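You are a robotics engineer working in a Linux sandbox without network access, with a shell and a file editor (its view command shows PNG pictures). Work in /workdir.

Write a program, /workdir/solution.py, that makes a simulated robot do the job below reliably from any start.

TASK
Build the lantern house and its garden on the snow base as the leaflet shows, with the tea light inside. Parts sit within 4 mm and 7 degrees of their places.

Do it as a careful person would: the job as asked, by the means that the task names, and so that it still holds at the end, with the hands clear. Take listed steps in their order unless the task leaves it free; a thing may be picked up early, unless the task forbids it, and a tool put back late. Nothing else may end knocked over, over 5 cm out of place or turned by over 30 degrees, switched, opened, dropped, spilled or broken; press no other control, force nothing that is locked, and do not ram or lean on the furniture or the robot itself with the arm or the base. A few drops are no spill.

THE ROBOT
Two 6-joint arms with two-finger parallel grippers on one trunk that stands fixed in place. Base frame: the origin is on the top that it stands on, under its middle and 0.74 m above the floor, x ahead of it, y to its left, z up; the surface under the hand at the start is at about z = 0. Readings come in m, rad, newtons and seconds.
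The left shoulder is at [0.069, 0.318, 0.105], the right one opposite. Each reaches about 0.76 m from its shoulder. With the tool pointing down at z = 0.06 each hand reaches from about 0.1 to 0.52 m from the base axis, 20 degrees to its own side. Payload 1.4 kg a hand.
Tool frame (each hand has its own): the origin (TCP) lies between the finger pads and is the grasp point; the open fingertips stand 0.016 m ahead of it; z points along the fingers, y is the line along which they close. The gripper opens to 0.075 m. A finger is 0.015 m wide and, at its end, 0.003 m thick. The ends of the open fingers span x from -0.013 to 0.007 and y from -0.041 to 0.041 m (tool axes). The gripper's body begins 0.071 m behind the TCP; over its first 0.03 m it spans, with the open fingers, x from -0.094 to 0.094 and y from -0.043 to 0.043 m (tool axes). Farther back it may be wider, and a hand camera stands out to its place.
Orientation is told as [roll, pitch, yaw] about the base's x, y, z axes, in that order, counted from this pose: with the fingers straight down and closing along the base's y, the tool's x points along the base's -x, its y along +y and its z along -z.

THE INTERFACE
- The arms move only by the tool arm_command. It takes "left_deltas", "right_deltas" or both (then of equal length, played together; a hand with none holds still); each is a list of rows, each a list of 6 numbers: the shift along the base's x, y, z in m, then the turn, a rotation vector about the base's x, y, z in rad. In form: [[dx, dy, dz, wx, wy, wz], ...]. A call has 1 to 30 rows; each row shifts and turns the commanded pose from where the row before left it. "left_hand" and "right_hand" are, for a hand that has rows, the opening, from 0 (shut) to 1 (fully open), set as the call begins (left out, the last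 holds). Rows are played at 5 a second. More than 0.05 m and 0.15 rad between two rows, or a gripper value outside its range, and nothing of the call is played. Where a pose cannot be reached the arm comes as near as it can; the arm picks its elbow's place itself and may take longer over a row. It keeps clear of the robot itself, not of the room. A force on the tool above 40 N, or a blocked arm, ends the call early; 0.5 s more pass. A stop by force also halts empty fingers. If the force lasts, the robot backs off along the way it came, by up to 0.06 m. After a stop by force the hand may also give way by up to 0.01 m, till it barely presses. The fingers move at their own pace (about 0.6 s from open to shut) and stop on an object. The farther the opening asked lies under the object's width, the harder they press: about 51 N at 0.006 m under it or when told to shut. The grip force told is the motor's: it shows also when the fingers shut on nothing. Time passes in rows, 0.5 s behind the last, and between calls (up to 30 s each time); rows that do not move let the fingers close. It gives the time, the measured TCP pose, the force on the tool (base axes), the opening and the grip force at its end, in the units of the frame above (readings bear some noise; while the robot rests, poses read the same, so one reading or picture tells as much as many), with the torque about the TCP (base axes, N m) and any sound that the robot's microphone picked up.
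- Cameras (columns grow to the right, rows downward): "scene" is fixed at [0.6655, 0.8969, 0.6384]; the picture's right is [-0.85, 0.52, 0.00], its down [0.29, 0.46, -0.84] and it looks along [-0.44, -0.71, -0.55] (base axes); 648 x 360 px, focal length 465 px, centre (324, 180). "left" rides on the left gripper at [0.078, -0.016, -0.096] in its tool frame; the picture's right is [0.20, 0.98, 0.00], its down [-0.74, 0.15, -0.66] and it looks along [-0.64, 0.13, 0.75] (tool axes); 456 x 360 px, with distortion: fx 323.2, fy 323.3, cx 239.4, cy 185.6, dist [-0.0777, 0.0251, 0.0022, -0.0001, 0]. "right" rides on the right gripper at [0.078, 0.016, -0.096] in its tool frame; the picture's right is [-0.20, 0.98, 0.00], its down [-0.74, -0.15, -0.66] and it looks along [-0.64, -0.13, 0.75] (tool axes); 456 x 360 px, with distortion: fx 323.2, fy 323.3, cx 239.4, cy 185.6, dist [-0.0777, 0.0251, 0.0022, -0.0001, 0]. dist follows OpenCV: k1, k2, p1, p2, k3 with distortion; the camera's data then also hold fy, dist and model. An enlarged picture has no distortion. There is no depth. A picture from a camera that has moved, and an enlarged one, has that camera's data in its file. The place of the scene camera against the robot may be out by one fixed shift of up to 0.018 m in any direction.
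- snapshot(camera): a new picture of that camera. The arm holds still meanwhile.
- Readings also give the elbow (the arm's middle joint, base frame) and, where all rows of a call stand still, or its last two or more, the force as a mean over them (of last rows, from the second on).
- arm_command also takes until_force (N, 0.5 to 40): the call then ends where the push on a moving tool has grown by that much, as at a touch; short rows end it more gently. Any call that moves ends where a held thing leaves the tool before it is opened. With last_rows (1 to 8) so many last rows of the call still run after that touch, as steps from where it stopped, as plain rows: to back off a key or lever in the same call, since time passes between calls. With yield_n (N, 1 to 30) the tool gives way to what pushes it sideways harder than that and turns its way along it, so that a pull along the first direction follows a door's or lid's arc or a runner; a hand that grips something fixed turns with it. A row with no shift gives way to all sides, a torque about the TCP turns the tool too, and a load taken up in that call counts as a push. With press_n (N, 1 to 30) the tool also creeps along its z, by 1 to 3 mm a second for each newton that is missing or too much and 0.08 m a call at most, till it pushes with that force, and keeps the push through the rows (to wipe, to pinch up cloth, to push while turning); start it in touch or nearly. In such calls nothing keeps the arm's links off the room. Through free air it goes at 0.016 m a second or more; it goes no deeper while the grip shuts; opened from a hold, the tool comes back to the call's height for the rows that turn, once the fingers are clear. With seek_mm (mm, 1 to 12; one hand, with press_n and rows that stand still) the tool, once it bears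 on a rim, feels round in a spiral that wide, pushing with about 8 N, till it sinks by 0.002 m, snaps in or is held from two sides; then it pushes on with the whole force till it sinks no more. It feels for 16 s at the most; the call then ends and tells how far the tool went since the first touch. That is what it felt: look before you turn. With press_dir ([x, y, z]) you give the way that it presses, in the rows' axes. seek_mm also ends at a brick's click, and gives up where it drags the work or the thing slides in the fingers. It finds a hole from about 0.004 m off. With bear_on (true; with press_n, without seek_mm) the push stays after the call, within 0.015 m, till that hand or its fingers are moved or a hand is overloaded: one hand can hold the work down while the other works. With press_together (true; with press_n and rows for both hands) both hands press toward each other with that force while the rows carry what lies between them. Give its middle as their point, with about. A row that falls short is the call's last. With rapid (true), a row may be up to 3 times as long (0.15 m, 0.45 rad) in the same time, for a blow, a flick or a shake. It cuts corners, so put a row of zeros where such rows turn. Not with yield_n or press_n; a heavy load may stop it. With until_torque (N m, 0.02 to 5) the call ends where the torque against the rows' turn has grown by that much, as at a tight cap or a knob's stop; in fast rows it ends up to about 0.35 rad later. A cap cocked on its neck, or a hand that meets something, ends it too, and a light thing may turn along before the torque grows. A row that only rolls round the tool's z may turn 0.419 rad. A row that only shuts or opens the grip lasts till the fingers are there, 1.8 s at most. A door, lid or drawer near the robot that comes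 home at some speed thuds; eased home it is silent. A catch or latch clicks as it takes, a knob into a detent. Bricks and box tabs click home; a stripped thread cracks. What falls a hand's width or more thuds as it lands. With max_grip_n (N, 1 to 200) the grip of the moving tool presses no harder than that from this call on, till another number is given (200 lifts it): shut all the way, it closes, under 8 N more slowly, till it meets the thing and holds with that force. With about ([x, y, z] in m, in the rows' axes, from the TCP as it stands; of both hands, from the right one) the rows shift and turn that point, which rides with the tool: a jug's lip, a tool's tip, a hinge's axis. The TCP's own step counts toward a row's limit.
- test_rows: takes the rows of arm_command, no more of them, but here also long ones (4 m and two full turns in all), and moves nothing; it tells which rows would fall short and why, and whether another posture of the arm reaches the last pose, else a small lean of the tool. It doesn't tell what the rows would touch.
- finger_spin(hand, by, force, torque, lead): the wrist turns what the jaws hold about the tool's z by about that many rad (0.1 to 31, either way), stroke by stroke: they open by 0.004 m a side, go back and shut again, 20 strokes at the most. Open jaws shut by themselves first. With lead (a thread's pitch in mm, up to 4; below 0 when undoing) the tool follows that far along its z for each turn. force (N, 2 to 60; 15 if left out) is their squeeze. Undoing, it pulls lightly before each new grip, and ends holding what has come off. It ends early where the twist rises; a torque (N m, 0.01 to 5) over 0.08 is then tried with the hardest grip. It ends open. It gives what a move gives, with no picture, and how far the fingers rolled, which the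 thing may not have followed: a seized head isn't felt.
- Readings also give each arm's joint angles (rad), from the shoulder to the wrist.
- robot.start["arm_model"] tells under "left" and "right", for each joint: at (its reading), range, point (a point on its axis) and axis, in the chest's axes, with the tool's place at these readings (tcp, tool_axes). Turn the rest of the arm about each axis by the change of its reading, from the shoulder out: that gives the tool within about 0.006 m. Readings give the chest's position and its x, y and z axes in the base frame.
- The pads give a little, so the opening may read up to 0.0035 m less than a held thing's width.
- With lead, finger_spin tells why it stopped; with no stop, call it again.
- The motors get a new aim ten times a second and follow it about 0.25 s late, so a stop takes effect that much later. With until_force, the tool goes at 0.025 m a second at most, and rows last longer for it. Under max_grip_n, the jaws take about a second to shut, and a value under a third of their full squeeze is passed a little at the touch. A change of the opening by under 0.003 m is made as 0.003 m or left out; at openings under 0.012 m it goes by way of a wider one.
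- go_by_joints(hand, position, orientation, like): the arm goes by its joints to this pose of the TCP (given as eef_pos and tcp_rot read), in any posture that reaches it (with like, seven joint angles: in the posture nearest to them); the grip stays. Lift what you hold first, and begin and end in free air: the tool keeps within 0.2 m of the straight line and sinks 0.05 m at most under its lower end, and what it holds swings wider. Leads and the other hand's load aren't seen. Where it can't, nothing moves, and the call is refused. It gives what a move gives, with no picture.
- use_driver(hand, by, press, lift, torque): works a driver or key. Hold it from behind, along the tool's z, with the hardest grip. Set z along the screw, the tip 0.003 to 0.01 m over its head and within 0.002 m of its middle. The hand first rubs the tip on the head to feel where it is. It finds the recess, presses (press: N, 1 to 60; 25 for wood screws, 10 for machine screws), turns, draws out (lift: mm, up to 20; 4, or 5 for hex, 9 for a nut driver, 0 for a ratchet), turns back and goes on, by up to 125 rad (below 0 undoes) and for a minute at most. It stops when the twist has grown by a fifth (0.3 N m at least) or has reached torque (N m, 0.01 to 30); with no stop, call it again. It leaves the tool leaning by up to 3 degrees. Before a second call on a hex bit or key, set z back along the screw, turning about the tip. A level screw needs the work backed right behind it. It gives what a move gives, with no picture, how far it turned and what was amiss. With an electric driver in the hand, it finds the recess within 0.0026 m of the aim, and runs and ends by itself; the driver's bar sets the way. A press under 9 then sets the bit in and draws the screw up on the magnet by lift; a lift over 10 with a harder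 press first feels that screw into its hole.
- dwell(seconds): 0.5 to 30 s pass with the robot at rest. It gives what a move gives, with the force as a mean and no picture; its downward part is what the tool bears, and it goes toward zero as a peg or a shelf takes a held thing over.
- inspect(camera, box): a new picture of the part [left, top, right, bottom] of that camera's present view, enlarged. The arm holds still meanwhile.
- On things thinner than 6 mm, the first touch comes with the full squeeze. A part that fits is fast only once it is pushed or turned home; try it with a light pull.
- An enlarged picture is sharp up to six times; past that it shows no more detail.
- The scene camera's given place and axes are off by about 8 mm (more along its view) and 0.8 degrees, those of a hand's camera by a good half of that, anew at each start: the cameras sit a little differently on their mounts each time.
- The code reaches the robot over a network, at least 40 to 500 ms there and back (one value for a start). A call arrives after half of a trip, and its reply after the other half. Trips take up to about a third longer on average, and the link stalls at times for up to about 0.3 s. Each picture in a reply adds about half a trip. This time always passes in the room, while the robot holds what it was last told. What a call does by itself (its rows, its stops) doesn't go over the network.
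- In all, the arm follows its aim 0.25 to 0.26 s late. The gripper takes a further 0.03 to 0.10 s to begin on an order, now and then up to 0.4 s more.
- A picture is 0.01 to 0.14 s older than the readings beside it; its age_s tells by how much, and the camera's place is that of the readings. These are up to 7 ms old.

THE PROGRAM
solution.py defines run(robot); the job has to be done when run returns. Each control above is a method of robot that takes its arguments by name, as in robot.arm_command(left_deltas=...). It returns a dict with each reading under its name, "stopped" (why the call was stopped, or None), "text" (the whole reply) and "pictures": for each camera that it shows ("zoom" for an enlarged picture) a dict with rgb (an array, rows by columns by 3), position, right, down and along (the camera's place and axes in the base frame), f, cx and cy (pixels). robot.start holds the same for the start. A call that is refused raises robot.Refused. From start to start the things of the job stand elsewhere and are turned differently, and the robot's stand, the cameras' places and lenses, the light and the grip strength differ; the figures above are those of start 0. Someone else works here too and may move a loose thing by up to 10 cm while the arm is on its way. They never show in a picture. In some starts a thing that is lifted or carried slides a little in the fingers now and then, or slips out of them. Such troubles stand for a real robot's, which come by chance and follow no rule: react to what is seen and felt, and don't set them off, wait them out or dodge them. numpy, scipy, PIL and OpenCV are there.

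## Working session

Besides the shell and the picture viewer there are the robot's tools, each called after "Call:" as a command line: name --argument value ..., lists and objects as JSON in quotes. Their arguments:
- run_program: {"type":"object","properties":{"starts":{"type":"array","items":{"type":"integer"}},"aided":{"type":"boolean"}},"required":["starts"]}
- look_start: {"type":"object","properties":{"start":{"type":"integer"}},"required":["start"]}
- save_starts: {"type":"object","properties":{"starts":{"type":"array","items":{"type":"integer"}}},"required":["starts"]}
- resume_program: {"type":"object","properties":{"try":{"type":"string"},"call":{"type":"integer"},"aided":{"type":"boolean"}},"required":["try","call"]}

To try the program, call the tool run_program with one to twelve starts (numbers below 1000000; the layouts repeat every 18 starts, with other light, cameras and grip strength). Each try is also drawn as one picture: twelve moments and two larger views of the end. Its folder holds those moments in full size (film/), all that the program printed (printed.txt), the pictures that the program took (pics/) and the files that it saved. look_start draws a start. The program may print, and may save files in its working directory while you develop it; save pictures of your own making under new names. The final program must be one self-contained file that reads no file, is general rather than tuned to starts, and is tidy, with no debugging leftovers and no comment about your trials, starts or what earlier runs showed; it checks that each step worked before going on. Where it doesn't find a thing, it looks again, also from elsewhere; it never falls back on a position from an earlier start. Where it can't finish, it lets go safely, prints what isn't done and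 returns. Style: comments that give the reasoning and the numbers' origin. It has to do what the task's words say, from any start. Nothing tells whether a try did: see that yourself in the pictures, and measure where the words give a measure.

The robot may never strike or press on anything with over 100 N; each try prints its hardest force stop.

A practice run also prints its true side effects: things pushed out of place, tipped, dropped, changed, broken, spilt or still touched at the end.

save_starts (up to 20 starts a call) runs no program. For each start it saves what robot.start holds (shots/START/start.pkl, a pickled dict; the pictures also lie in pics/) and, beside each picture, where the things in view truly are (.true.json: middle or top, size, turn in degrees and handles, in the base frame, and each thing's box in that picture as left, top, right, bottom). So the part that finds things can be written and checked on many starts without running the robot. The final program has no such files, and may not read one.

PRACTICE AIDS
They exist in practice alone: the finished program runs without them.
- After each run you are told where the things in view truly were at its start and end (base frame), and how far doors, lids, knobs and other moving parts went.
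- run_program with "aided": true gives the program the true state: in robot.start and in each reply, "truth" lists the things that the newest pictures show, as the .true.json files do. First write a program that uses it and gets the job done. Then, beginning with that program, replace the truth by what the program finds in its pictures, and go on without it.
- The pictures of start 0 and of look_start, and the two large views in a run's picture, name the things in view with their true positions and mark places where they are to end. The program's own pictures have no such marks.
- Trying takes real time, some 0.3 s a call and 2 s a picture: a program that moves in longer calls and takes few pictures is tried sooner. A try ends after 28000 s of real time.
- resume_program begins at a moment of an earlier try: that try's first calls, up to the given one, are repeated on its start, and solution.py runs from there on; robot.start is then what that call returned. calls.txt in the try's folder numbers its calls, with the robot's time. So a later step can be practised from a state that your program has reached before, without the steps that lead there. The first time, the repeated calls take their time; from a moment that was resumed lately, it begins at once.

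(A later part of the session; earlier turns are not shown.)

Call:
run_program --starts '[132,126,128,131,137,139]' --aided true

```text
start 132: the program ran to its end; ended at 1284 s after 495 calls; force stops 0; side effects: none; picture: runs/052_start132/film.png
truly, at the start (base frame, m): snow base middle [0.279, 0.117, 0.01], turned -91.0 degrees; battery tea light middle [0.138, 0.247, 0.019], turned -178.0 degrees; red door gable middle [0.342, 0.396, 0.066], turned -91.0 degrees; white back gable middle [0.397, 0.394, 0.066], turned -91.0 degrees; side wall middle [0.233, 0.398, 0.043], turned -91.0 degrees; side wall middle [0.288, 0.397, 0.043], turned -91.0 degrees; picket fence middle [0.178, 0.399, 0.029], turned -91.0 degrees; grey roof middle [0.451, 0.242, 0.04], turned -81.0 degrees; orange chimney middle [0.089, 0.026, 0.021], turned 20.0 degrees; tall fir tree middle [0.42, 0.123, 0.055], turned -143.0 degrees; small fir tree middle [0.52, -0.101, 0.038], turned 85.0 degrees; wooden snowman middle [0.587, -0.114, 0.038], turned -43.0 degrees; star post middle [0.405, -0.13, 0.063], turned -90.0 degrees; black top hat middle [0.284, -0.221, 0.009], turned -53.0 degrees; garden block middle [0.405, -0.095, 0.008], turned -90.0 degrees; wall block middle [0.293, 0.397, 0.008], turned -91.0 degrees
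truly, at the end (base frame, m): snow base middle [0.279, 0.117, 0.01], turned -91.0 degrees; red door gable middle [0.252, 0.123, 0.07], turned 89.0 degrees; white back gable middle [0.336, 0.121, 0.07], turned 89.0 degrees; side wall middle [0.294, 0.164, 0.047], turned 179.0 degrees; side wall middle [0.293, 0.079, 0.047], turned 179.0 degrees; picket fence middle [0.214, 0.196, 0.033], turned -91.0 degrees; grey roof middle [0.293, 0.122, 0.113], turned -91.0 degrees; orange chimney middle [0.293, 0.122, 0.162], turned 131.0 degrees; tall fir tree middle [0.326, 0.214, 0.065], turned -129.0 degrees; small fir tree middle [0.327, 0.021, 0.048], turned -106.0 degrees; wooden snowman middle [0.237, 0.026, 0.048], turned -90.0 degrees; star post middle [0.262, 0.215, 0.067], turned -90.0 degrees; black top hat middle [0.237, 0.026, 0.086], turned -2.0 degrees
BUILT
cpu 277 calls 495 pics 179 MB 399

start 126: the program ran to its end; ended at 1475 s after 607 calls; force stops 0; side effects: none; picture: runs/052_start126/film.png
truly, at the start (base frame, m): snow base middle [0.28, 0.32, 0.01], turned 131.0 degrees; battery tea light middle [0.142, 0.146, 0.019], turned 175.0 degrees; red door gable middle [0.491, 0.376, 0.066], turned -129.0 degrees; white back gable middle [0.533, 0.341, 0.066], turned -129.0 degrees; side wall middle [0.406, 0.445, 0.043], turned -129.0 degrees; side wall middle [0.448, 0.411, 0.043], turned -129.0 degrees; picket fence middle [0.363, 0.48, 0.029], turned -129.0 degrees; grey roof middle [0.467, 0.18, 0.04], turned -132.0 degrees; orange chimney middle [0.033, 0.16, 0.021], turned -120.0 degrees; tall fir tree middle [0.245, -0.149, 0.055], turned 54.0 degrees; small fir tree middle [0.059, 0.104, 0.038], turned 54.0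 degrees; wooden snowman middle [0.299, 0.042, 0.038], turned 123.0 degrees; star post middle [0.196, -0.056, 0.063], turned -133.0 degrees; black top hat middle [0.259, 0.14, 0.009], turned -68.0 degrees; garden block middle [0.22, -0.03, 0.008], turned -133.0 degrees; lantern house leaflet middle [0.556, -0.004, 0.133], turned -135.0 degrees
truly, at the end (base frame, m): snow base middle [0.28, 0.32, 0.01], turned 131.0 degrees; red door gable middle [0.304, 0.334, 0.07], turned 131.0 degrees; white back gable middle [0.24, 0.279, 0.07], turned 131.0 degrees; side wall middle [0.244, 0.339, 0.047], turned -139.0 degrees; picket fence middle [0.381, 0.304, 0.033], turned 131.0 degrees; grey roof middle [0.272, 0.306, 0.113], turned -49.0 degrees; orange chimney middle [0.272, 0.306, 0.162], turned 174.0 degrees; tall fir tree middle [0.309, 0.216, 0.065], turned -89.0 degrees; small fir tree middle [0.18, 0.359, 0.048], turned 79.0 degrees; wooden snowman middle [0.25, 0.416, 0.048], turned 130.0 degrees; star post middle [0.357, 0.257, 0.067], turned 131.0 degrees; black top hat middle [0.25, 0.415, 0.086], turned -96.0 degrees
BUILT
cpu 296 calls 607 pics 213 MB 461

start 128: the program ran to its end; ended at 1730 s after 643 calls; force stops 0; side effects: lh fence is still touched; picture: runs/052_start128/film.png
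truly, at the start (base frame, m): snow base middle [0.316, 0.303, 0.01], turned -41.0 degrees; battery tea light middle [0.136, 0.25, 0.019], turned 159.0 degrees; red door gable middle [0.508, 0.407, 0.066], turned -124.0 degrees; white back gable middle [0.553, 0.377, 0.066], turned -124.0 degrees; side wall middle [0.416, 0.469, 0.043], turned -124.0 degrees; side wall middle [0.462, 0.438, 0.043], turned -124.0 degrees; picket fence middle [0.371, 0.499, 0.029], turned -124.0 degrees; grey roof middle [0.431, 0.12, 0.04], turned -135.0 degrees; orange chimney middle [0.174, 0.202, 0.021], turned 3.0 degrees; tall fir tree middle [0.287, 0.078, 0.055], turned -62.0 degrees; small fir tree middle [-0.039, 0.102, 0.038], turned -55.0 degrees; wooden snowman middle [0.22, 0.16, 0.038], turned 156.0 degrees; star post middle [0.198, -0.031, 0.063], turned -134.0 degrees; black top hat middle [0.083, -0.051, 0.009], turned -85.0 degrees; garden block middle [0.223, -0.006, 0.008], turned -134.0 degrees; lantern house leaflet middle [0.55, -0.005, 0.133], turned -136.0 degrees
truly, at the end (base frame, m): snow base middle [0.316, 0.303, 0.01], turned -41.0 degrees; red door gable middle [0.295, 0.286, 0.07], turned 139.0 degrees; white back gable middle [0.35, 0.35, 0.07], turned 139.0 degrees; side wall middle [0.29, 0.345, 0.047], turned -131.0 degrees; picket fence middle [0.555, 0.374, 0.057], turned -125.0 degrees; grey roof middle [0.322, 0.318, 0.113], turned -41.0 degrees; orange chimney middle [0.322, 0.318, 0.162], turned 101.0 degrees; tall fir tree middle [0.272, 0.401, 0.065], turned 12.0 degrees; small fir tree middle [0.421, 0.279, 0.048], turned 155.0 degrees; wooden snowman middle [0.359, 0.213, 0.048], turned -42.0 degrees; star post middle [0.23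, 0.354, 0.067], turned -41.0 degrees; wall block middle [0.468, 0.434, 0.008], turned -124.0 degrees; lantern house leaflet middle [0.55, -0.005, 0.133], turned -136.0 degrees
TROUBLE the fence does not get into its place
cpu 311 calls 643 pics 227 MB 413

start 131: the program ran to its end; ended at 1355 s after 547 calls; force stops 0; side effects: none; picture: runs/052_start131/film.png
truly, at the start (base frame, m): snow base middle [0.332, 0.175, 0.01], turned -136.0 degrees; battery tea light middle [0.284, 0.317, 0.019], turned -143.0 degrees; red door gable middle [0.489, 0.354, 0.066], turned -155.0 degrees; white back gable middle [0.512, 0.304, 0.066], turned -155.0 degrees; side wall middle [0.442, 0.454, 0.043], turned -155.0 degrees; side wall middle [0.465, 0.404, 0.043], turned -155.0 degrees; picket fence middle [0.419, 0.504, 0.029], turned -155.0 degrees; grey roof middle [0.408, 0.014, 0.04], turned -135.0 degrees; orange chimney middle [0.217, 0.054, 0.021], turned 119.0 degrees; tall fir tree middle [0.26, -0.003, 0.055], turned 46.0 degrees; small fir tree middle [0.035, 0.127, 0.013], turned 173.0 degrees; wooden snowman middle [0.338, -0.199, 0.038], turned 34.0 degrees; star post middle [0.173, -0.108, 0.063], turned -127.0 degrees; black top hat middle [0.195, 0.222, 0.009], turned -151.0 degrees; garden block middle [0.194, -0.08, 0.008], turned -127.0 degrees; lantern house leaflet middle [0.58, -0.053, 0.133], turned -135.0 degrees
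truly, at the end (base frame, m): snow base middle [0.332, 0.175, 0.01], turned -136.0 degrees; red door gable middle [0.317, 0.198, 0.07], turned -136.0 degrees; side wall middle [0.377, 0.197, 0.047], turned 134.0 degrees; side wall middle [0.316, 0.138, 0.047], turned 134.0 degrees; picket fence middle [0.342, 0.277, 0.033], turned -136.0 degrees; grey roof middle [0.345, 0.169, 0.113], turned -136.0 degrees; orange chimney middle [0.346, 0.169, 0.162], turned 85.0 degrees; tall fir tree middle [0.434, 0.211, 0.065], turned -53.0 degrees; small fir tree middle [0.299, 0.073, 0.048], turned -20.0 degrees; wooden snowman middle [0.238, 0.14, 0.048], turned -136.0 degrees; star post middle [0.388, 0.257, 0.067], turned 43.0 degrees; black top hat middle [0.238, 0.14, 0.086], turned -91.0 degrees
BUILT
cpu 270 calls 547 pics 199 MB 424

start 137: the program ran to its end; ended at 1381 s after 518 calls; force stops 0; side effects: none; picture: runs/052_start137/film.png
truly, at the start (base frame, m): snow base middle [0.3, 0.341, 0.01], turned -38.0 degrees; battery tea light middle [0.093, 0.176, 0.019], turned -163.0 degrees; red door gable middle [0.578, 0.353, 0.066], turned -143.0 degrees; white back gable middle [0.611, 0.309, 0.066], turned -143.0 degrees; side wall middle [0.512, 0.441, 0.043], turned -143.0 degrees; side wall middle [0.545, 0.397, 0.043], turned -143.0 degrees; picket fence middle [0.479, 0.485, 0.029], turned -143.0 degrees; grey roof middle [0.362, 0.097, 0.04], turned -48.0 degrees; orange chimney middle [0.0, 0.18, 0.021], turned -46.0 degrees; tall fir tree middle [0.137, -0.114, 0.055], turned -33.0 degrees; small fir tree middle [0.215, 0.206, 0.038], turned -73.0 degrees; wooden snowman middle [0.183, -0.154, 0.016], turned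 -168.0 degrees; star post middle [0.192, -0.013, 0.063], turned -137.0 degrees; black top hat middle [0.095, -0.009, 0.009], turned -9.0 degrees; garden block middle [0.218, 0.011, 0.008], turned -137.0 degrees; lantern house leaflet middle [0.556, -0.004, 0.133], turned -135.0 degrees
truly, at the end (base frame, m): snow base middle [0.3, 0.341, 0.01], turned -38.0 degrees; red door gable middle [0.279, 0.322, 0.07], turned 142.0 degrees; white back gable middle [0.332, 0.389, 0.07], turned 141.0 degrees; side wall middle [0.272, 0.382, 0.047], turned -128.0 degrees; side wall middle [0.339, 0.329, 0.047], turned -128.0 degrees; picket fence middle [0.198, 0.338, 0.033], turned 142.0 degrees; grey roof middle [0.305, 0.354, 0.113], turned -38.0 degrees; orange chimney middle [0.305, 0.355, 0.162], turned 123.0 degrees; tall fir tree middle [0.252, 0.437, 0.065], turned -76.0 degrees; small fir tree middle [0.406, 0.321, 0.048], turned -127.0 degrees; wooden snowman middle [0.348, 0.252, 0.048], turned -40.0 degrees; star post middle [0.213, 0.385, 0.067], turned -38.0 degrees; black top hat middle [0.347, 0.252, 0.086], turned 40.0 degrees
BUILT
cpu 259 calls 518 pics 191 MB 418

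start 139: the program ran to its end; ended at 1414 s after 549 calls; force stops 0; side effects: none; picture: runs/052_start139/film.png
truly, at the start (base frame, m): snow base middle [0.298, 0.22, 0.01], turned -131.0 degrees; battery tea light middle [0.347, 0.064, 0.019], turned -99.0 degrees; red door gable middle [0.463, 0.387, 0.066], turned -135.0 degrees; white back gable middle [0.502, 0.348, 0.066], turned -135.0 degrees; side wall middle [0.385, 0.465, 0.043], turned -135.0 degrees; side wall middle [0.424, 0.426, 0.043], turned -135.0 degrees; picket fence middle [0.346, 0.504, 0.029], turned -135.0 degrees; grey roof middle [0.444, 0.13, 0.04], turned -133.0 degrees; orange chimney middle [0.146, 0.319, 0.021], turned -29.0 degrees; tall fir tree middle [0.125, -0.107, 0.055], turned -113.0 degrees; small fir tree middle [-0.042, 0.08, 0.038], turned -97.0 degrees; wooden snowman middle [0.231, -0.189, 0.038], turned -172.0 degrees; star post middle [0.187, -0.021, 0.063], turned -132.0 degrees; black top hat middle [0.324, -0.174, 0.009], turned -30.0 degrees; garden block middle [0.21, 0.005, 0.008], turned -132.0 degrees; wall block middle [0.428, 0.423, 0.008], turned -135.0 degrees
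truly, at the end (base frame, m): snow base middle [0.298, 0.22, 0.01], turned -131.0 degrees; red door gable middle [0.281, 0.241, 0.07], turned -131.0 degrees; side wall middle [0.341, 0.245, 0.047], turned 139.0 degrees; picket fence middle [0.3, 0.322, 0.033], turned -131.0 degrees; grey roof middle [0.313, 0.213, 0.113], turned -131.0 degrees; orange chimney middle [0.313, 0.213, 0.162], turned 114.0 degrees; tall fir tree middle [0.396, 0.263, 0.065], turned 151.0 degrees; small fir tree middle [0.273, 0.115, 0.048], turned -22.0 degrees; wooden snowman middle [0.207, 0.177, 0.048], turned -131.0 degrees; star post middle [0.348, 0.307, 0.067], turned 48.0 degrees; black top hat middle [0.207, 0.177, 0.086], turned -21.0 degrees
BUILT
cpu 255 calls 549 pics 201 MB 476
```

```bash
cd /workdir; python dev/sum.py 052 | cut -c1-170 | head -70; echo; awk '/mark fence/,0' runs/052_start128/log.txt | cut -c1-170 | head -150
```

```text
== 052_start126
  survey:  finds 9
 roof 210 131 389       left 2.7 0 -15 | grips 1 dabs 1 wide 0 | [-0.  0.  1.] foot 0.073 tilt 0 yaw 90
         examined roof 2 [-0.1  0.4  0.4  0.2 -0.1  0.2]
 chimney 245 144 389    left 10.6 1 25 | grips 1 dabs 1 wide 0 | [ 0. -0. -0.] foot 0.141 tilt 0 yaw -47
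         ! 252 None ["left hand out of reach, approached as far as the arm can: row 3 (row 3: the a
         the left arm stopped: a pose was out of reach; trying again
         ! 261 None ["left hand out of reach, approached as far as the arm can: row 3 (row 3: the a
         the left arm stopped: a pose was out of reach; trying again
         the fingers do not get around the chimney; trying again
         resync [ -6.4 -11.1   3.4  -4.6  -2.2   1.9]
         ! 283 None ["left hand out of reach, approached as far as the arm can: row 6 (row 6: the a
         the left arm stopped: a pose was out of reach; trying again
 small tree 365 200 389 left 4.2 0 0 PASS True | grips 2 dabs 2 wide 0 | [ 0. -0.  1.] foot 0.01 tilt 1 yaw -52
         the small tree is not where it was; trying again
         WATCH 384 small tree (array([0.142, 0.068, 0.013]), 103) -> [0.144 0.066 0.013] 102 -93.0
 snowman 464 253 408    left 0.5 0 0 | grips 1 dabs 7 wide 0 | [ 0. -0.  0.] foot 0.01 tilt 0 yaw -1
 end 595 291 460        [] | grips 0 dabs 0 wide 2 |
         examined fence 2 [ 0.3  1.2 -0.2 -0.5  0.3 -0.2]
         BUILT
         cpu 296 calls 607 pics 213 MB 461
== 052_start128
  survey:  finds 9
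 roof 204 140 381       left 2.6 0 -15 | grips 1 dabs 1 wide 0 | [-0.  0.  0.] foot 0.073 tilt 0 yaw -90
         examined roof 2 [ 0.2 -0.2  0.4 -0.2  0.2  0. ]
 chimney 241 154 381    left 1.8 0 -30 | grips 1 dabs 1 wide 1 | [ 0.  0. -0.] foot 0.141 tilt 0 yaw 52
         examined roof 2 [ 0.8 -0.3  0.6 -0.2  0.1  0. ]
 fence 419 228 394      left 61.1 0 -25 RELAY | grips 5 dabs 19 wide 7 |
         the fence does not go into its place; trying again
         resync [ 5.   2.5  5.8 -1.  -2.3 -1.3]
         the fence cannot be handed over as it is held; trying again
         the fence cannot be handed over as it is held; trying again
         the fence cannot be handed over as it is held; trying again
         resync [ 0.8 -1.  -7.2  0.3  0.7  0.1]
         resync [-1.5  0.   7.6 -0.4 -0.8 -0.7]
         the fence cannot be handed over as it is held; trying again
== 052_start131
  survey:  finds 9
 roof 211 143 363       left 2.1 0 -20 | grips 1 dabs 1 wide 0 | [-0. -2.  0.] foot 0.073 tilt 0 yaw -90
         examined roof 2 [-1.1 -0.4  0.2  0.1  0.2  0.1]
 chimney 251 157 363    left 1.4 0 -30 | grips 1 dabs 1 wide 1 | [-0. -1.  1.] foot 0.141 tilt 0 yaw 131
         examined roof 2 [ 0.7  0.2 -0.4  0.1  0.3  0. ]
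 small tree 329 188 363 left 3.9 0 0 PASS True | grips 2 dabs 1 wide 0 | [-0.  0.  1.] foot 0.01 tilt 0 yaw 116
 star 374 204 363       left 5.1 0 -5 | grips 1 dabs 5 wide 0 | [ 1. -2.  1.] foot 0.01 tilt 3 yaw 179
 fence 463 234 391      left 1.7 0 -15 | grips 1 dabs 1 wide 0 | [-0.  1.  0.] foot 0.011 tilt 0 yaw 0
         examined fence 2 [ 0.1  1.7 -1.1 -0.6  0.1 -0.1]
 hat 501 248 401        left 3.3 0 -10 | grips 1 dabs 1 wide 0 | [ 0. -1.  1.] foot 0.076 tilt 1 yaw 45
         WATCH 522 snowman (array([0.238, 0.14 , 0.048]), 0) -> [0.237 0.142 0.048] 4 -136.0
         WATCH 524 snowman (array([0.237, 0.142, 0.048]), 4) -> [0.239 0.14  0.048] 1 -136.0
 end 531 262 423        [] | grips 0 dabs 0 wide 1 |
         examined star 2 [ 1.5 -2.2 -1.8  1.3  1.1 -0.1]
         BUILT
         cpu 270 calls 547 pics 199 MB 424
== 052_start132
  survey:  finds 9
 roof 211 152 399       left 2.0 0 -15 | grips 1 dabs 1 wide 0 | [-0. -1.  0.] foot 0.073 tilt 0 yaw -90
         examined roof 2 [-0.7 -0.2  0.7 -0.1  0.  -0.1]
 chimney 246 166 399    left 1.3 0 -30 | grips 1 dabs 1 wide 0 | [-0. -1. -0.] foot 0.141 tilt 0 yaw 131
         examined roof 2 [-0.6 -0.2  0.5 -0.   0.1  0. ]
 snowman 387 215 399    right 3.5 0 -45 | grips 1 dabs 1 wide 1 | [-0. -0.  0.] foot 0.01 tilt 0 yaw 0
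         WATCH 417 star (array([0.261, 0.215, 0.067]), 2) -> [0.264 0.215 0.067] 1 -90.0
 end 488 270 399        [] | grips 0 dabs 0 wide 0 |
         BUILT
         cpu 277 calls 495 pics 179 MB 399
== 052_start137
  survey:  finds 9
 roof 208 136 392       left 2.4 0 -10 | grips 1 dabs 1 wide 0 | [ 1. -2.  1.] foot 0.073 tilt 0 yaw -90
         examined roof 2 [-2.2 -0.4  0.4  0.   0.1  0.2]
 chimney 244 150 392    left 1.9 0 -20 | grips 1 dabs 1 wide 0 | [ 0. -1.  1.] foot 0.141 tilt 0 yaw 71
         examined roof 2 [-1.6 -0.1 -0.4 -0.  -0.   0.1]

# mark fence 419 228 394
  plan left 11.4 0 -15 RELAY
   track l rack  0.71 345 [0.7 0.3 1.9] [ 0.  -0.2  0.1]
   track l fence  0.9 148 [-0.2 -0.  -0.2] [0.2 0.1 0.1]
  plan left 11.4 0 -15 RELAY
   track l rack  0.61 231 [-0.8  0.4 -0.8] [ 0.   0.2 -0.1]
  grip [-0.2 -1.  -0.2 -0.3 -0.   0.2] gap 4.4 5.0
   track l rack  0.6 175 [-0.1 -3.3 -5.5] [ 0.   0.2 -0.2]
  watch 200 1.0 0.89 0.44 [ 0.57 -0.42 -0.71] 0.94
   track l rack  0.63 183 [ 0.1  0.1 -0.2] [0.  0.1 0. ]
   track r rack  0.65 186 [-1.8  2.1  1.7] [-0.  -0.2  0.4]
   track r fence  0.76 141 [-0.6  1.1 -0.6] [ 0.1  0.  -0.2]
   track l fence  0.92 94 [0.3 0.2 0.2] [-0.1 -0.   0.1]
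   fused [-0.2 -0.2  0.4  0.  -0.  -0. ] [-0.   1.3 -0.7  0.  -0.  -0.1] 0.5
   = foot [-1.5 -4.3 25.1] true-est [ 1. -3.  5.] tilt 0 0.8
# mark over fence 433 237 398
   track l rack  0.56 133 [-0.4  1.2  0.2] [0.  0.  0.1]
   track r rack  0.57 131 [ 1.1 -0.4  0.8] [0.1 0.1 0.1]
   track r fence  0.77 140 [-0.6  1.4 -0.5] [-0.1 -0.2 -0.3]
   track l fence  0.91 94 [-0.1  0.   0.3] [ 0.  0. -0.]
   fused [-0.5 -0.5  0.8 -0.  -0.1 -0.1] [-0.1  1.7 -1.   0.  -0.1 -0.2] 0.9
   = foot [1.1 2.  4.3] true-est [ 1. -2.  5.] tilt 1 0.3
   dab [ 0.1 -0.  -0. ] [ 1.7 -0.7 -6.7] [-0.2 -0.4 -0.9]
     on [ 1.5 -0.3 -8.7] [-0.5  0.9 -0.1]
     on [ 1.8 -0.5 -9. ] [0.9 0.4 0.1]
   track l rack  0.52 133 [-0.  -0.4 -0.1] [ 0.1  0.  -0. ]
   track r rack  0.57 124 [ 0.6 -0.   0.9] [0.1 0.  0. ]
   track r fence  0.83 90 [-0.3  1.1 -0.7] [-0.2 -0.2 -0.2]
   track l fence  0.8 45 [-0.1 -0.1  0.4] [-0.1  0.  -0.1]
   fused [-0.4 -0.3  0.4 -0.2 -0.2 -0.2] [-0.1  1.3 -0.9 -0.1 -0.1 -0.2] 0.6
   = foot [ 1.3 -0.4 -9.1] true-est [ 1. -2.  5.] tilt 1 0.3
   home True [ 1.3 -0.4  0.4] [0.9 0.4 0.1]
   track l rack  0.69 290 [ 0.2 -0.8  0.5] [ 0.1 -0.1 -0.1]
   track r rack  0.74 285 [-0.4  1.1  0.1] [-0.  -0.2 -0.2]
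   track r fence  0.91 135 [-0.   0.4 -0.6] [ 0.2 -0.  -0.2]
   track l fence  0.91 117 [-0.2 -0.3 -0.3] [ 0.1 -0.   0.1]
   fused [ 0.1  0.1  0.  -0.1  0.1 -0. ] [ 0.1  0.6 -0.3  0.1 -0.1 -0.3] 0.5
   = foot [ 0.2  0.  -9.8] true-est [ 0. -4.  5.] tilt 0 0.4
   sits True [ 0.3  0.1 -0.3 -0.1  0.   0.1]
  plan left 3.4 0 -25 
   track l rack  0.87 333 [ 0.1 -0.4 -0.9] [ 0.1 -0.4  0.1]
   track l fence  0.9 149 [-0.5 -0.2 -0.1] [-0.1  0.3 -0.1]
  plan left 3.4 0 -25 
   track l rack  0.71 313 [-0.2  2.3  1.3] [0.3 0.2 0.3]
  grip [ 0.6 -0.8 -0.  -0.3  0.1  0.4] gap 4.2 5.0
   track l base  0.73 86 [ 1.2 -0.1  0.9] [-0.1 -0.1 -0.3]
  watch 200 0.83 0.95 0.43 [-0.49 -0.84 -0.23] 0.12
   track l base WIDE 0.7 93 [ 9.7 -7.4 -5. ] [ 0.7 -0.  -0.2]
   track r base WIDE 0.64 131 [-12.6   8.8   6.3] [-0.3  0.1  0.5]
   track r fence WIDE 0.75 183 [10.5 -4.  -5.4] [ 1.8 -0.2  0.9]
   track l fence  0.83 81 [-0.3  0.1 -0.1] [ 0.2 -0.1 -0. ]
   fused [ 8.5 -4.3 -5.7  0.6  0.3  0.6] [ 1.8  0.6  0.1  1.5 -0.4  0.4] 6.3
   = foot [-4.7  3.  17.3] true-est [ 2. -2.  1.] tilt 3 3.1
# mark over fence 463 252 399
   track l base  0.59 75 [ 0.4 -0.9 -0.5] [0.  0.1 0.5]
   track r base  0.8 120 [ 0.4 -0.1  0.5] [ 0. -0. -0.]
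   track r fence WIDE 0.74 184 [ 5.6 -1.6 -2.2] [ 1.6 -0.   0.7]
   track l fence  0.83 85 [ 1.6  0.2 -0.6] [0.8 0.1 0.3]
   fused [ 5.7 -3.  -2.4  0.5 -0.2  0.7] [ 1.5  0.4  0.5  1.4 -0.3  0.6] 5.1
   = foot [-0.4  0.9  3. ] true-est [ 2. -2.  2.] tilt 3 3.1
   dab [-0.1  0.  -0.1] [-1.2 -1.1 -1.8] [-0.7 -1.   2. ]
     on [-0.6 -1.  -2.5] [-0.6 -0.9  7.7]
   dab [ 0.1  1.  -1.5] [ 0.3  1.2 -1.7] [-0.3  0.5  3.1]
   dab [ 0.7 -0.4 -1.4] [ 0.9 -0.1 -1.9] [-0.2 -1.2  3.6]
   track l base  0.53 72 [-0.2  0.2 -0.4] [-0.   0.   0.1]
   track r base  0.78 110 [1.2 0.3 0.8] [ 0.   0.  -0.1]
   track r fence  0.75 187 [ 2.7 -0.7  0.2] [ 1.6 -0.1  0.8]
   track l fence  0.81 87 [ 2.4  0.2 -0.3] [0.7 0.3 0.2]
   fused [ 3.7 -1.6 -0.3  0.5 -0.4  0.7] [ 1.2 -0.6  1.3  1.3 -0.4  0.5] 5.0
   = foot [-0.1  0.5  3. ] true-est [ 2. -3.  3.] tilt 3 2.9
   dab [ 1.7 -0.5 -0.5] [ 1.9 -1.3 -1.9] [-0.2  0.3  2.4]
     on [ 2.4 -0.9 -3.3] [-1.2 -0.3  9.4]
     on [ 2.7 -0.7 -3. ] [-1.4 -1.1  9.4]
   dab [-1.6  0.8 -0.5] [-2.2  1.  -2.7] [-0.3 -0.8  0.7]
     on [-1.8  1.8 -3.5] [-2.6 -1.4  6.8]
   dab [ 1.4  0.9 -0.5] [ 1.   0.6 -1.9] [-0.1 -0.6  0.9]
     on [ 1.6  0.7 -3.3] [-1.8 -1.2  6.5]
     on [ 1.8  1.1 -3.1] [-3.   0.3 10.9]
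   track l base  0.48 62 [-0.1 -0.1  0.5] [-0.   0.1 -0.3]
   track r base  0.76 110 [1.1 0.3 0.9] [ 0.1  0.  -0.1]
   track r fence  0.76 187 [ 1.8 -0.8  2.3] [ 2.1 -0.   0.6]
   track l fence  0.76 84 [ 1.5  0.1 -0.4] [0.8 0.2 0.2]
   fused [ 2.3 -0.8  1.1  0.7 -0.   0.7] [ 1.  -0.8  1.5  1.6 -0.5  0.3] 4.9
   = foot [0.2 0.8 3.4] true-est [ 3. -2.  2.] tilt 3 2.7
   dab [-0.3 -1.7 -0.6] [ 0.8 -2.5 -1.8] [0.6 0.  2.5]
   dab [ 2.1  0.4 -0.6] [ 1.9  0.1 -2.2] [-0.3 -0.2  2.8]
     on [ 2.5  0.6 -2.9] [-0.8 -0.3  8.7]
   dab [ 0.1  2.5 -0.7] [-0.9  3.3 -3.5] [-0.7  0.8  1.1]
     on [ -1.1   3.  -10.4] [-0.5  0.3  0. ]
     on [ -1.8   2.9 -12. ] [-0.6 -0.7 -0.3]
   track l base  0.67 76 [ 2.5 -2.8 -0.6] [0.1 0.2 0.2]
   track r base  0.67 97 [0.4 0.  0.4] [ 0. -0. -0.]
   track r fence  0.61 103 [ 3.8 -3.6  1.2] [-0.8  0.9  1.2]
   track l fence  0.56 28 [ 0.7  0.1 -0.2] [0.2 0.1 0.1]
   fused [ 4.3 -1.8 -0.8 -0.3  0.2  0.3] [ 0.1 -2.2  2.1 -0.4  0.6  1.1] 4.1
   = foot [ -2.5   4.2 -13.6] true-est [ 2. -4.  4.] tilt 3 2.4
   home False [-2.5  4.2 -4.1] [-0.6 -0.7 -0.3]
   track l base  0.33 52 [-2.5  2.7  0.6] [-0.1  0.1 -0.2]
   track r base  0.7 139 [ 0.1 -0.   0.2] [ 0.  -0.  -0.1]
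   track r fence  0.74 181 [ 1.3 -1.2  3. ] [2.1 0.  1. ]
   track l fence  0.68 75 [ 2.3 -0.2  0.8] [1.2 0.5 0.1]
   fused [ 4.5  1.2  3.2  0.8 -0.5  1.1] [-0.9 -3.   1.7  1.7 -0.6  0.5] 3.2
   = foot [-1.   5.3  4.3] true-est [ 2. -7.  4.] tilt 3 3.0
   dab [ 0.4 -1.1  0.6] [-0.7 -1.7 -2.5] [-0.9  0.2 -0.5]
     on [-0.1 -0.5 -3.3] [-1.1  0.1  5.3]
   dab [ 0.4 -0.   0.4] [ 0.4 -0.9 -2.5] [-0.1 -0.2  3.2]
     on [ 0.8 -0.2 -3.8] [-0.6 -1.1  7.2]
     on [ 1.3 -0.4 -3.6] [-1.5 -0.2  6.8]
   dab [-0.8  0.4  0.1] [-1.1  0.2 -2.4] [ 0.3 -0.4  1.2]
     on [-0.4  1.  -3.5] [-0.8  0.   5. ]
   track l base  0.38 46 [-0.9  1.4 -1.6] [-0.   0.1 -0.1]
   track r base  0.73 91 [0.4 0.1 0.3] [ 0. -0.  0.]
   track r fence WIDE 0.74 184 [ 4.4 -2.   3.7] [ 2.  -0.5  0.8]
   track l fence  0.73 82 [ 0.7  0.4 -1.3] [0.5 0.2 0.4]
   fused [ 6.1 -0.6  1.5  0.6 -0.5  0.9] [-0.6 -2.3  1.3  1.4 -0.4  0.4] 2.8
   = foot [-1.4  0.7  3.7] true-est [ 2. -6.  3.] tilt 3 3.0
   dab [-0.8  1.  -0.7] [-0.7  1.4 -2. ] [0.2 0.8 2.7]
     on [-0.6  1.3 -3.6] [-0.6  0.2  7.3]
     on [-0.4  1.8 -3.4] [-0.9 -0.3 10. ]
   dab [-1.2  0.2 -0.7] [-1.   0.7 -2.4] [-0.9 -0.5  2. ]
     on [-0.7  1.1 -3.6] [-0.7 -0.8  8.3]
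the fence does not go into its place; trying again
  resync [ 5.   2.5  5.8 -1.  -2.3 -1.3]
   track l rack  0.59 115 [-0.2 -3.7 -4.7] [ 0.  -0.1 -0.6]
  watch 200 1.0 0.95 0.45 [ 0.53  0.38 -0.76] 0.88
   track l rack  0.57 112 [-0.1  0.4 -0.6] [ 0.1 -0.  -0.1]
   track r rack  0.74 146 [0.2 4.  3.5] [0.1 0.2 0.6]
   track r fence  0.34 72 [2.8 1.1 3.7] [-2.5 -5.  -0.7]
   track l fence WIDE 0.86 89 [ 2.3 -0.6 -7.2] [0.7 1.1 0.1]
   = foot [-2.4  4.3 34.9] true-est [10. 11.  3.] tilt 3 3.0
   track l rack  0.49 98 [ 0.4  0.8 -0.1] [-0.   0.1  0.1]
   track r rack  0.78 144 [ 0.4 -0.1  0.6] [ 0. -0. -0.]
   track r fence  0.87 157 [ 2.6 -1.2  2.6] [ 1.4 -0.9 -0.3]
   track l fence  0.88 91 [ 0.2 -0.1 -0.7] [0. 0. 0.]
   fused [-0.6 -2.4  3.1  1.2 -0.7 -0.2] [ 3.4  1.7 -1.   0.2 -0.2 -0.1] 2.9
   = foot [ 3.3  2.2 22.4] true-est [ 7. 11.  0.] tilt 1 1.2
# mark over fence 539 271 411
   track l rack  0.38 72 [ 0.   0.8 -0. ] [-0.1  0.1  0.2]
   track r rack  0.7 117 [ 0.6 -0.1  0.9] [0.1 0.  0.1]
   track r fence  0.78 145 [ 1. -1.  1.] [ 0.3  0.1 -0.5]
   track l fence  0.91 90 [-0.2 -0.   0. ] [-0.2  0.1  0.2]
   fused [ 1.3 -1.   0.7  0.3 -0.2 -0.3] [-0.2 -0.2  0.2 -0.  -0.  -0.2] 0.8
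   = foot [-1.1  1.6  4.2] true-est [ 7. 11. -0.] tilt 1 0.6
   dab [-0.   0.1  0. ] [ 0.5 -1.3 -1. ] [ 0.4 -0.8  0.8]
   dab [-1.4  0.7 -0.9] [-1.1  0.  -5.5] [ 0.9 -0.2  0. ]
     on [ -1.1   0.5 -10.2] [ 0.8  0.3 -0.2]
     on [ -1.1   0.2 -10.6] [ 0.  -0.1  0.3]
   track l rack  0.44 87 [-0.2  0.5 -0. ] [0.  0.1 0.2]
   track r rack  0.74 112 [ 0.4 -0.2  0.9] [ 0.1 -0.  -0. ]
   track r fence  0.79 89 [ 0.4 -1.   0.8] [-0.5  0.4 -0.2]
```

View /workdir/runs/052_start128/film.png

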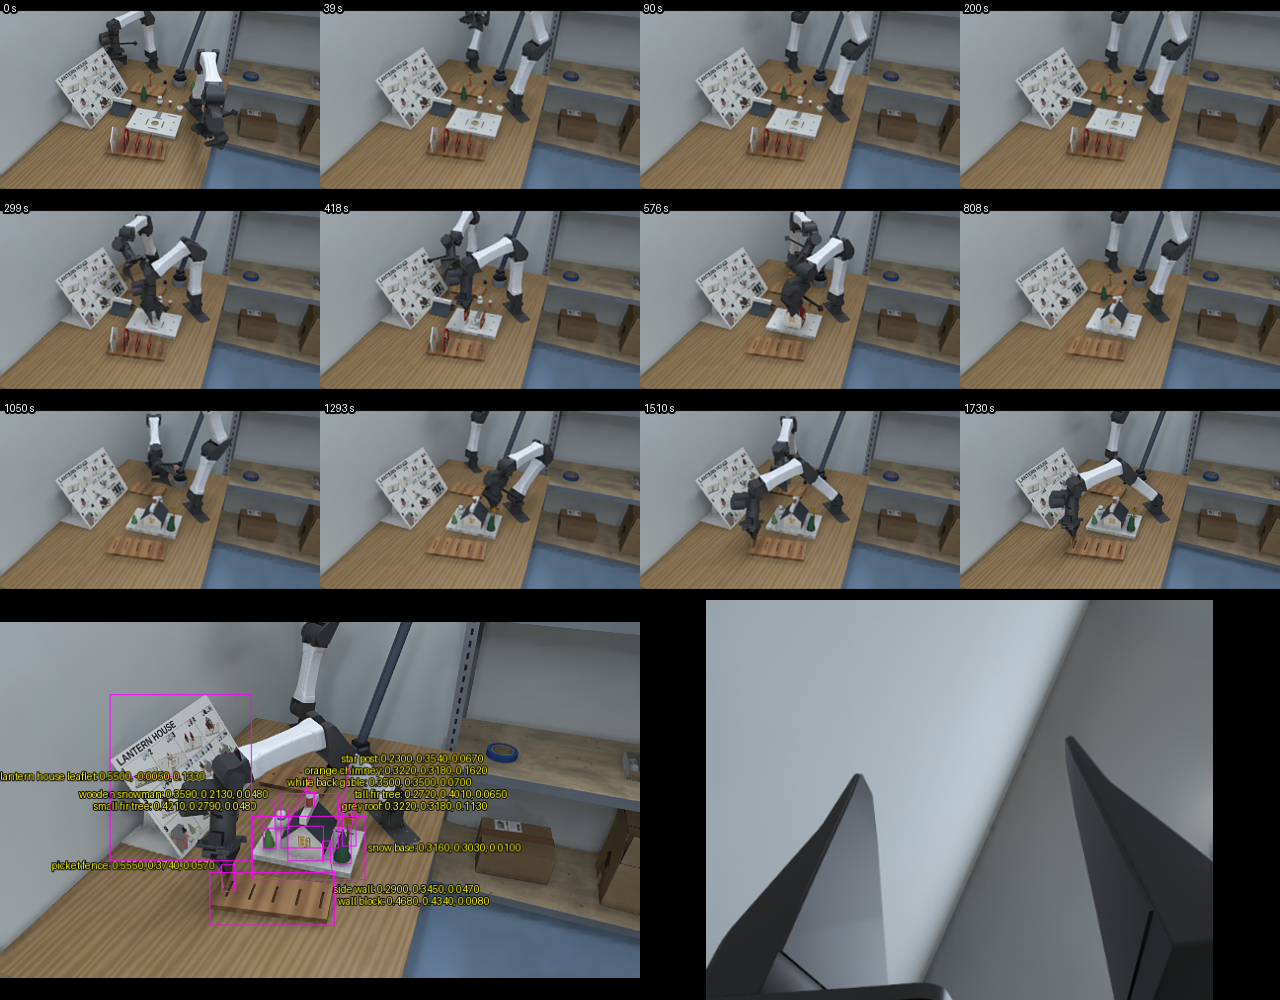

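```bash
cd /workdir; awk '/mark over fence 539/,0' runs/052_start128/log.txt | cut -c1-170 | sed -n 14,140p; cat dev/sh2.py; grep -n "snapshot\|inspect" runs/052_start128/calls.txt | awk -F: '$1>450 && $1<500' | cut -c1-120
```

```text
   track r fence  0.79 89 [ 0.4 -1.   0.8] [-0.5  0.4 -0.2]
   track l fence  0.84 37 [-0.5  0.   0.1] [-0.1  0.   0.1]
   fused [-0.6 -1.6  1.1 -0.4  0.2 -0.1] [ 0.8  0.2 -0.4 -0.1  0.1 -0.1] 0.8
   = foot [ 0.3 -0.2 -9.8] true-est [ 6. 10. -1.] tilt 1 0.5
   home True [ 0.3 -0.2 -0.3] [ 0.  -0.1  0.3]
   track l rack  0.68 242 [ 0.5 -0.3 -0.2] [ 0.2  0.1 -0.1]
   track r rack  0.74 231 [ 1.2  0.1 -0.2] [ 0.  -0.  -0.4]
   track r fence  0.93 134 [-0.8 -0.4  0.1] [-0.1  0.2 -0.1]
   track l fence  0.87 106 [ 0.  -0.1 -0.2] [ 0.1 -0.  -0.2]
   fused [ 0.   0.1 -0.2 -0.1  0.1  0.1] [-0.8 -0.5  0.5 -0.   0.1  0.1] 0.3
   = foot [-0.   0.  -9.9] true-est [ 7. 10. -1.] tilt 0 0.4
   sits True [-0.1  0.  -0.4 -0.  -0.  -0.1]
  plan left 61.1 0 -25 RELAY
   track l rack  0.72 276 [0.2 1.3 0.3] [-0.   0.1  0.3]
   track l fence  0.93 149 [-0.1 -0.2 -0. ] [ 0.  -0.1 -0.1]
  plan left 61.1 0 -25 RELAY
   track l rack  0.66 239 [-0.5 -1.5 -0.6] [ 0.1  0.  -0.3]
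  grip [ 0.2  0.6 -0.3 -0.2  0.3  0.1] gap 4.2 5.0
   track l fence  0.89 87 [-0.8  0.1 -0.1] [ 0.   0.  -0.1]
the fence cannot be handed over as it is held; trying again
   track l fence  0.92 90 [-0.1  0.1  0.2] [ 0.1  0.1 -0. ]
the fence cannot be handed over as it is held; trying again
   track l fence  0.9 89 [-0.1  0.   0.2] [0.1 0.1 0. ]
the fence cannot be handed over as it is held; trying again
   track l rack  0.48 98 [-0.2 -0.  -4.8] [-0.1 -0.1 -0.1]
  watch 200 0.97 0.92 0.61 [ 0.53  0.47 -0.71] 0.82
   track l rack  0.51 105 [-0.   0.1 -0.4] [0.1 0.1 0. ]
   track r rack  0.84 92 [1.8 2.1 5. ] [ 0.2 -0.   0.2]
   track r fence  0.86 160 [ 2.5  0.3 -0. ] [-0.4 -0.2  0.1]
   track l fence  0.89 88 [-0.1  0.   0.2] [0.  0.1 0.1]
   fused [-0.3 -0.9  1.2 -0.4 -0.  -0. ] [ 2.8  1.1 -1.1  0.1 -0.3  0.2] 1.2
   = foot [ 1.1 -0.5 18.9] true-est [ 6. 11. -2.] tilt 1 0.6
# mark over fence 576 286 412
   track l rack  0.37 72 [-0.1  1.2 -0.1] [0.  0.  0.2]
   track r rack  0.71 55 [-0.  -0.4  0.1] [-0.1  0.   0.2]
   track r fence  0.76 140 [ 1.9 -0.8 -0.4] [ 0.   0.  -0.3]
   track l fence  0.93 92 [0.  0.  0.7] [-0.1 -0.1  0. ]
   fused [ 1.1 -1.4  0.5 -0.  -0.  -0.1] [ 0.7  0.2 -0.3 -0.1  0.  -0.2] 0.7
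   = foot [-0.   1.2  3. ] true-est [ 7. 12. -1.] tilt 0 0.1
   dab [-0.1  0.1 -0.1] [-0.3 -0.5 -4.2] [ 4.3  0.  -0.4]
     on [ 0.   0.8 -9.3] [-4.3  0.  -1.7]
     on [-0.8  0.4 -9.7] [-1.1  0.3  0.3]
   track l rack  0.43 83 [-0.3  0.1 -0.3] [0.  0.1 0.1]
   track r rack  0.61 33 [ 0.1 -0.4 -0. ] [ 0.   0.  -0.1]
   track l fence  0.82 36 [-0.3  0.   0.4] [-0.3 -0.1  0. ]
   = foot [ -2.   -0.5 -10.3] true-est [ 7. 12. -1.] tilt 1 0.8
   home True [-2.  -0.5 -0.8] [-1.1  0.3  0.3]
   track l rack  0.65 229 [ 0.9 -0.7  0.5] [0.2 0.2 0.2]
   track r rack  0.88 195 [-0.1 -0.5  0.2] [ 0.   0.  -0.2]
   track r fence  0.94 137 [-0.8 -0.2  0.4] [ 0.   0.6 -0.1]
   track l fence  0.88 108 [ 0.2  0.4 -0.2] [-0.   0.1 -0. ]
   fused [-0.1 -0.2  0.1  0.2  0.1  0.1] [-0.9 -0.4  0.5 -0.2  0.4 -0.2] 0.5
   = foot [-0.2 -0.1 -9.6] true-est [ 5. 10. -2.] tilt 0 0.5
   sits True [-0.2  0.  -0.1 -0.3  0.   0.1]
  plan left 61.1 0 -25 RELAY
  resync [ 0.8 -1.  -7.2  0.3  0.7  0.1]
   track l rack  0.61 208 [-0.1  0.7 -0.5] [-0.1 -0.   0.1]
   track l fence  0.81 129 [0.8 0.6 0. ] [-0.3 -0.1 -0.1]
  plan left 61.1 0 -25 RELAY
  resync [-1.5  0.   7.6 -0.4 -0.8 -0.7]
   track l rack  0.71 247 [-0.1 -0.2 -0.1] [ 0.3  0.1 -0. ]
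  grip [-0.3 -0.4 -0.4  0.1  0.2 -0.2] gap 4.2 5.0
   track l fence  0.88 89 [-0.6  0.1  0.4] [ 0.1 -0.2 -0.1]
the fence cannot be handed over as it is held; trying again
   track l fence  0.9 91 [-0.2  0.1  0.3] [ 0.1 -0.1 -0. ]
the fence cannot be handed over as it is held; trying again
   track l fence  0.92 93 [-0.1  0.1  0.3] [ 0.1  0.  -0. ]
the fence cannot be handed over as it is held; trying again
   track l rack  0.53 114 [ 1.1 -2.1 -5. ] [ 0.1 -0.1 -0.4]
  watch 200 0.97 0.92 0.54 [ 0.57  0.45 -0.68] 0.83
   track l rack  0.57 123 [-0.   0.3 -0.3] [0.2 0.  0. ]
   track r rack WIDE 0.83 89 [-0.3  2.1  6.3] [0.  0.1 0.2]
   track r fence  0.87 165 [ 1.7 -0.2  0.1] [ 0.2 -0.3 -0.1]
   track l fence  0.89 90 [-0.1  0.   0.2] [-0.1 -0.1  0.1]
   fused [-0.3 -1.2  1.  -0.  -0.1 -0.1] [ 1.9  0.7 -0.8  0.1 -0.2  0.1] 0.9
   = foot [-1.6 -1.3 22.3] true-est [ 6. 11. -2.] tilt 0 0.4
# mark over fence 611 300 413
   track l rack  0.38 72 [-0.   1.5 -0.2] [-0.1  0.1  0.3]
   track r rack  0.77 59 [0.8 0.1 1.1] [-0.  -0.   0.1]
   track r fence  0.88 165 [ 0.6 -1.3  0.1] [ 0.3  0.2 -0.3]
   track l fence  0.93 94 [-0.2  0.1  0.4] [-0.1 -0.1  0. ]
   fused [ 0.6 -1.5  0.2  0.2  0.  -0.1] [-0.2 -0.1  0.1 -0.1  0.2 -0.2] 0.7
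   = foot [-0.4  1.4  3.7] true-est [ 6. 11. -1.] tilt 0 0.5
   dab [-0.  -0.1 -0. ] [ 0.3 -0.3 -6. ] [ 1.2 -0.9  0.5]
     on [ 0.2 -0.1 -9.7] [0.4 0.4 0.1]
     on [ 0.6 -0.1 -9.9] [-1.2  0.1  0.7]
   track l rack  0.44 85 [-0.3  1.1 -0.2] [-0.1  0.1  0.2]
   track r rack  0.69 34 [0.8 0.1 0.7] [ 0.   0.  -0.1]
   track l fence  0.87 40 [-0.   0.1  0.3] [-0.2 -0.1 -0. ]
   = foot [  0.1  -0.3 -10.2] true-est [ 6. 12. -1.] tilt 1 0.8
   home True [ 0.1 -0.3 -0.7] [-1.2  0.1  0.7]
   track l rack  0.64 228 [ 0.4 -1.  -0. ] [ 0.1  0.2 -0.1]
   track r rack  0.84 180 [ 1.7 -0.   0.7] [-0.   0.1 -0.3]
   track r fence  0.86 159 [-1.9 -0.7  0.5] [ 0.2  0.6 -0.1]
   track l fence  0.87 105 [-0.1 -0.2 -0.3] [ 0.1  0.1 -0.1]
   fused [ 0.   0.3 -0.1  0.3  0.1  0.1] [-1.8 -0.8  0.9 -0.1  0.4 -0.1] 0.6
   = foot [-0.  -0.1 -9.9] true-est [ 6. 10. -1.] tilt 0 0.6
   sits True [ 0.  -0.  -0.4 -0.3  0.1  0. ]
  plan left 61.1 0 -25 RELAY
   track l rack  0.7 284 [ 0.2  1.6 -0. ] [-0.   0.1  0.3]
   track l fence  0.85 137 [-0.  -0.  -0.1] [ 0.1  0.  -0.1]
  plan left 61.1 0 -25 RELAY
   track l rack  0.67 244 [-0.4 -1.2 -0.3] [ 0.1  0.1 -0.2]
  grip [-0.4  0.1 -0.1 -0.   0.  -0.1] gap 4.2 5.0
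   track l fence  0.93 95 [0.  0.1 0.3] [0.  0.1 0.1]
the fence cannot be handed over as it is held; trying again
   track l fence  0.92 94 [-0.1  0.   0.3] [0.  0.1 0. ]
the fence cannot be handed over as it is held; trying again
   track l fence  0.91 94 [-0.1  0.   0.3] [ 0.   0.1 -0. ]
the fence cannot be handed over as it is held; trying again
TROUBLE the fence does not get into its place
cpu 311 calls 643 pics 227 MB 413
from lib import *
# sh2.py run call... : shots at 2x with fits, with occlusion
d=sys.argv[1];shots,log,P,E=pickle.load(open(f'/workdir/runs/{d}/out.pkl','rb'));K=kit();ims=[];Z=1.5 if len(sys.argv)<7 else 1
calls=[i for i,x in enumerate(log,1) if x[0] in('snapshot','inspect')]
for c in sys.argv[2:]:
    x=shots[calls.index(int(c))];p=repic(x);im=cv2.resize(gam(p.rgb,0.75),None,fx=Z,fy=Z,interpolation=cv2.INTER_CUBIC)
    last={n:p.pose@T for n,T,s in x[10]}
    for n,T in last.items(): overlay(p,K[n].body,T,[(K[m].body,U,0) for m,U in last.items() if m!=n],s=Z,im=im,col=(255,0,255) if n!='base' else (0,0,255))
    cv2.putText(im,c,(4,16),0,0.5,(255,255,0),1);ims.append(im)
grid(ims,2 if Z>1 else 3)
451:451 1268.9 s snapshot
454:454 1275.7 s snapshot
460:460 1293.1 s snapshot
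462:462 1300.4 s snapshot
463:463 1301.0 s inspect
466:466 1309.0 s snapshot
467:467 1309.6 s inspect
475:475 1334.3 s snapshot
476:476 1334.9 s inspect
491:491 1374.4 s snapshot
492:492 1374.9 s inspect
```

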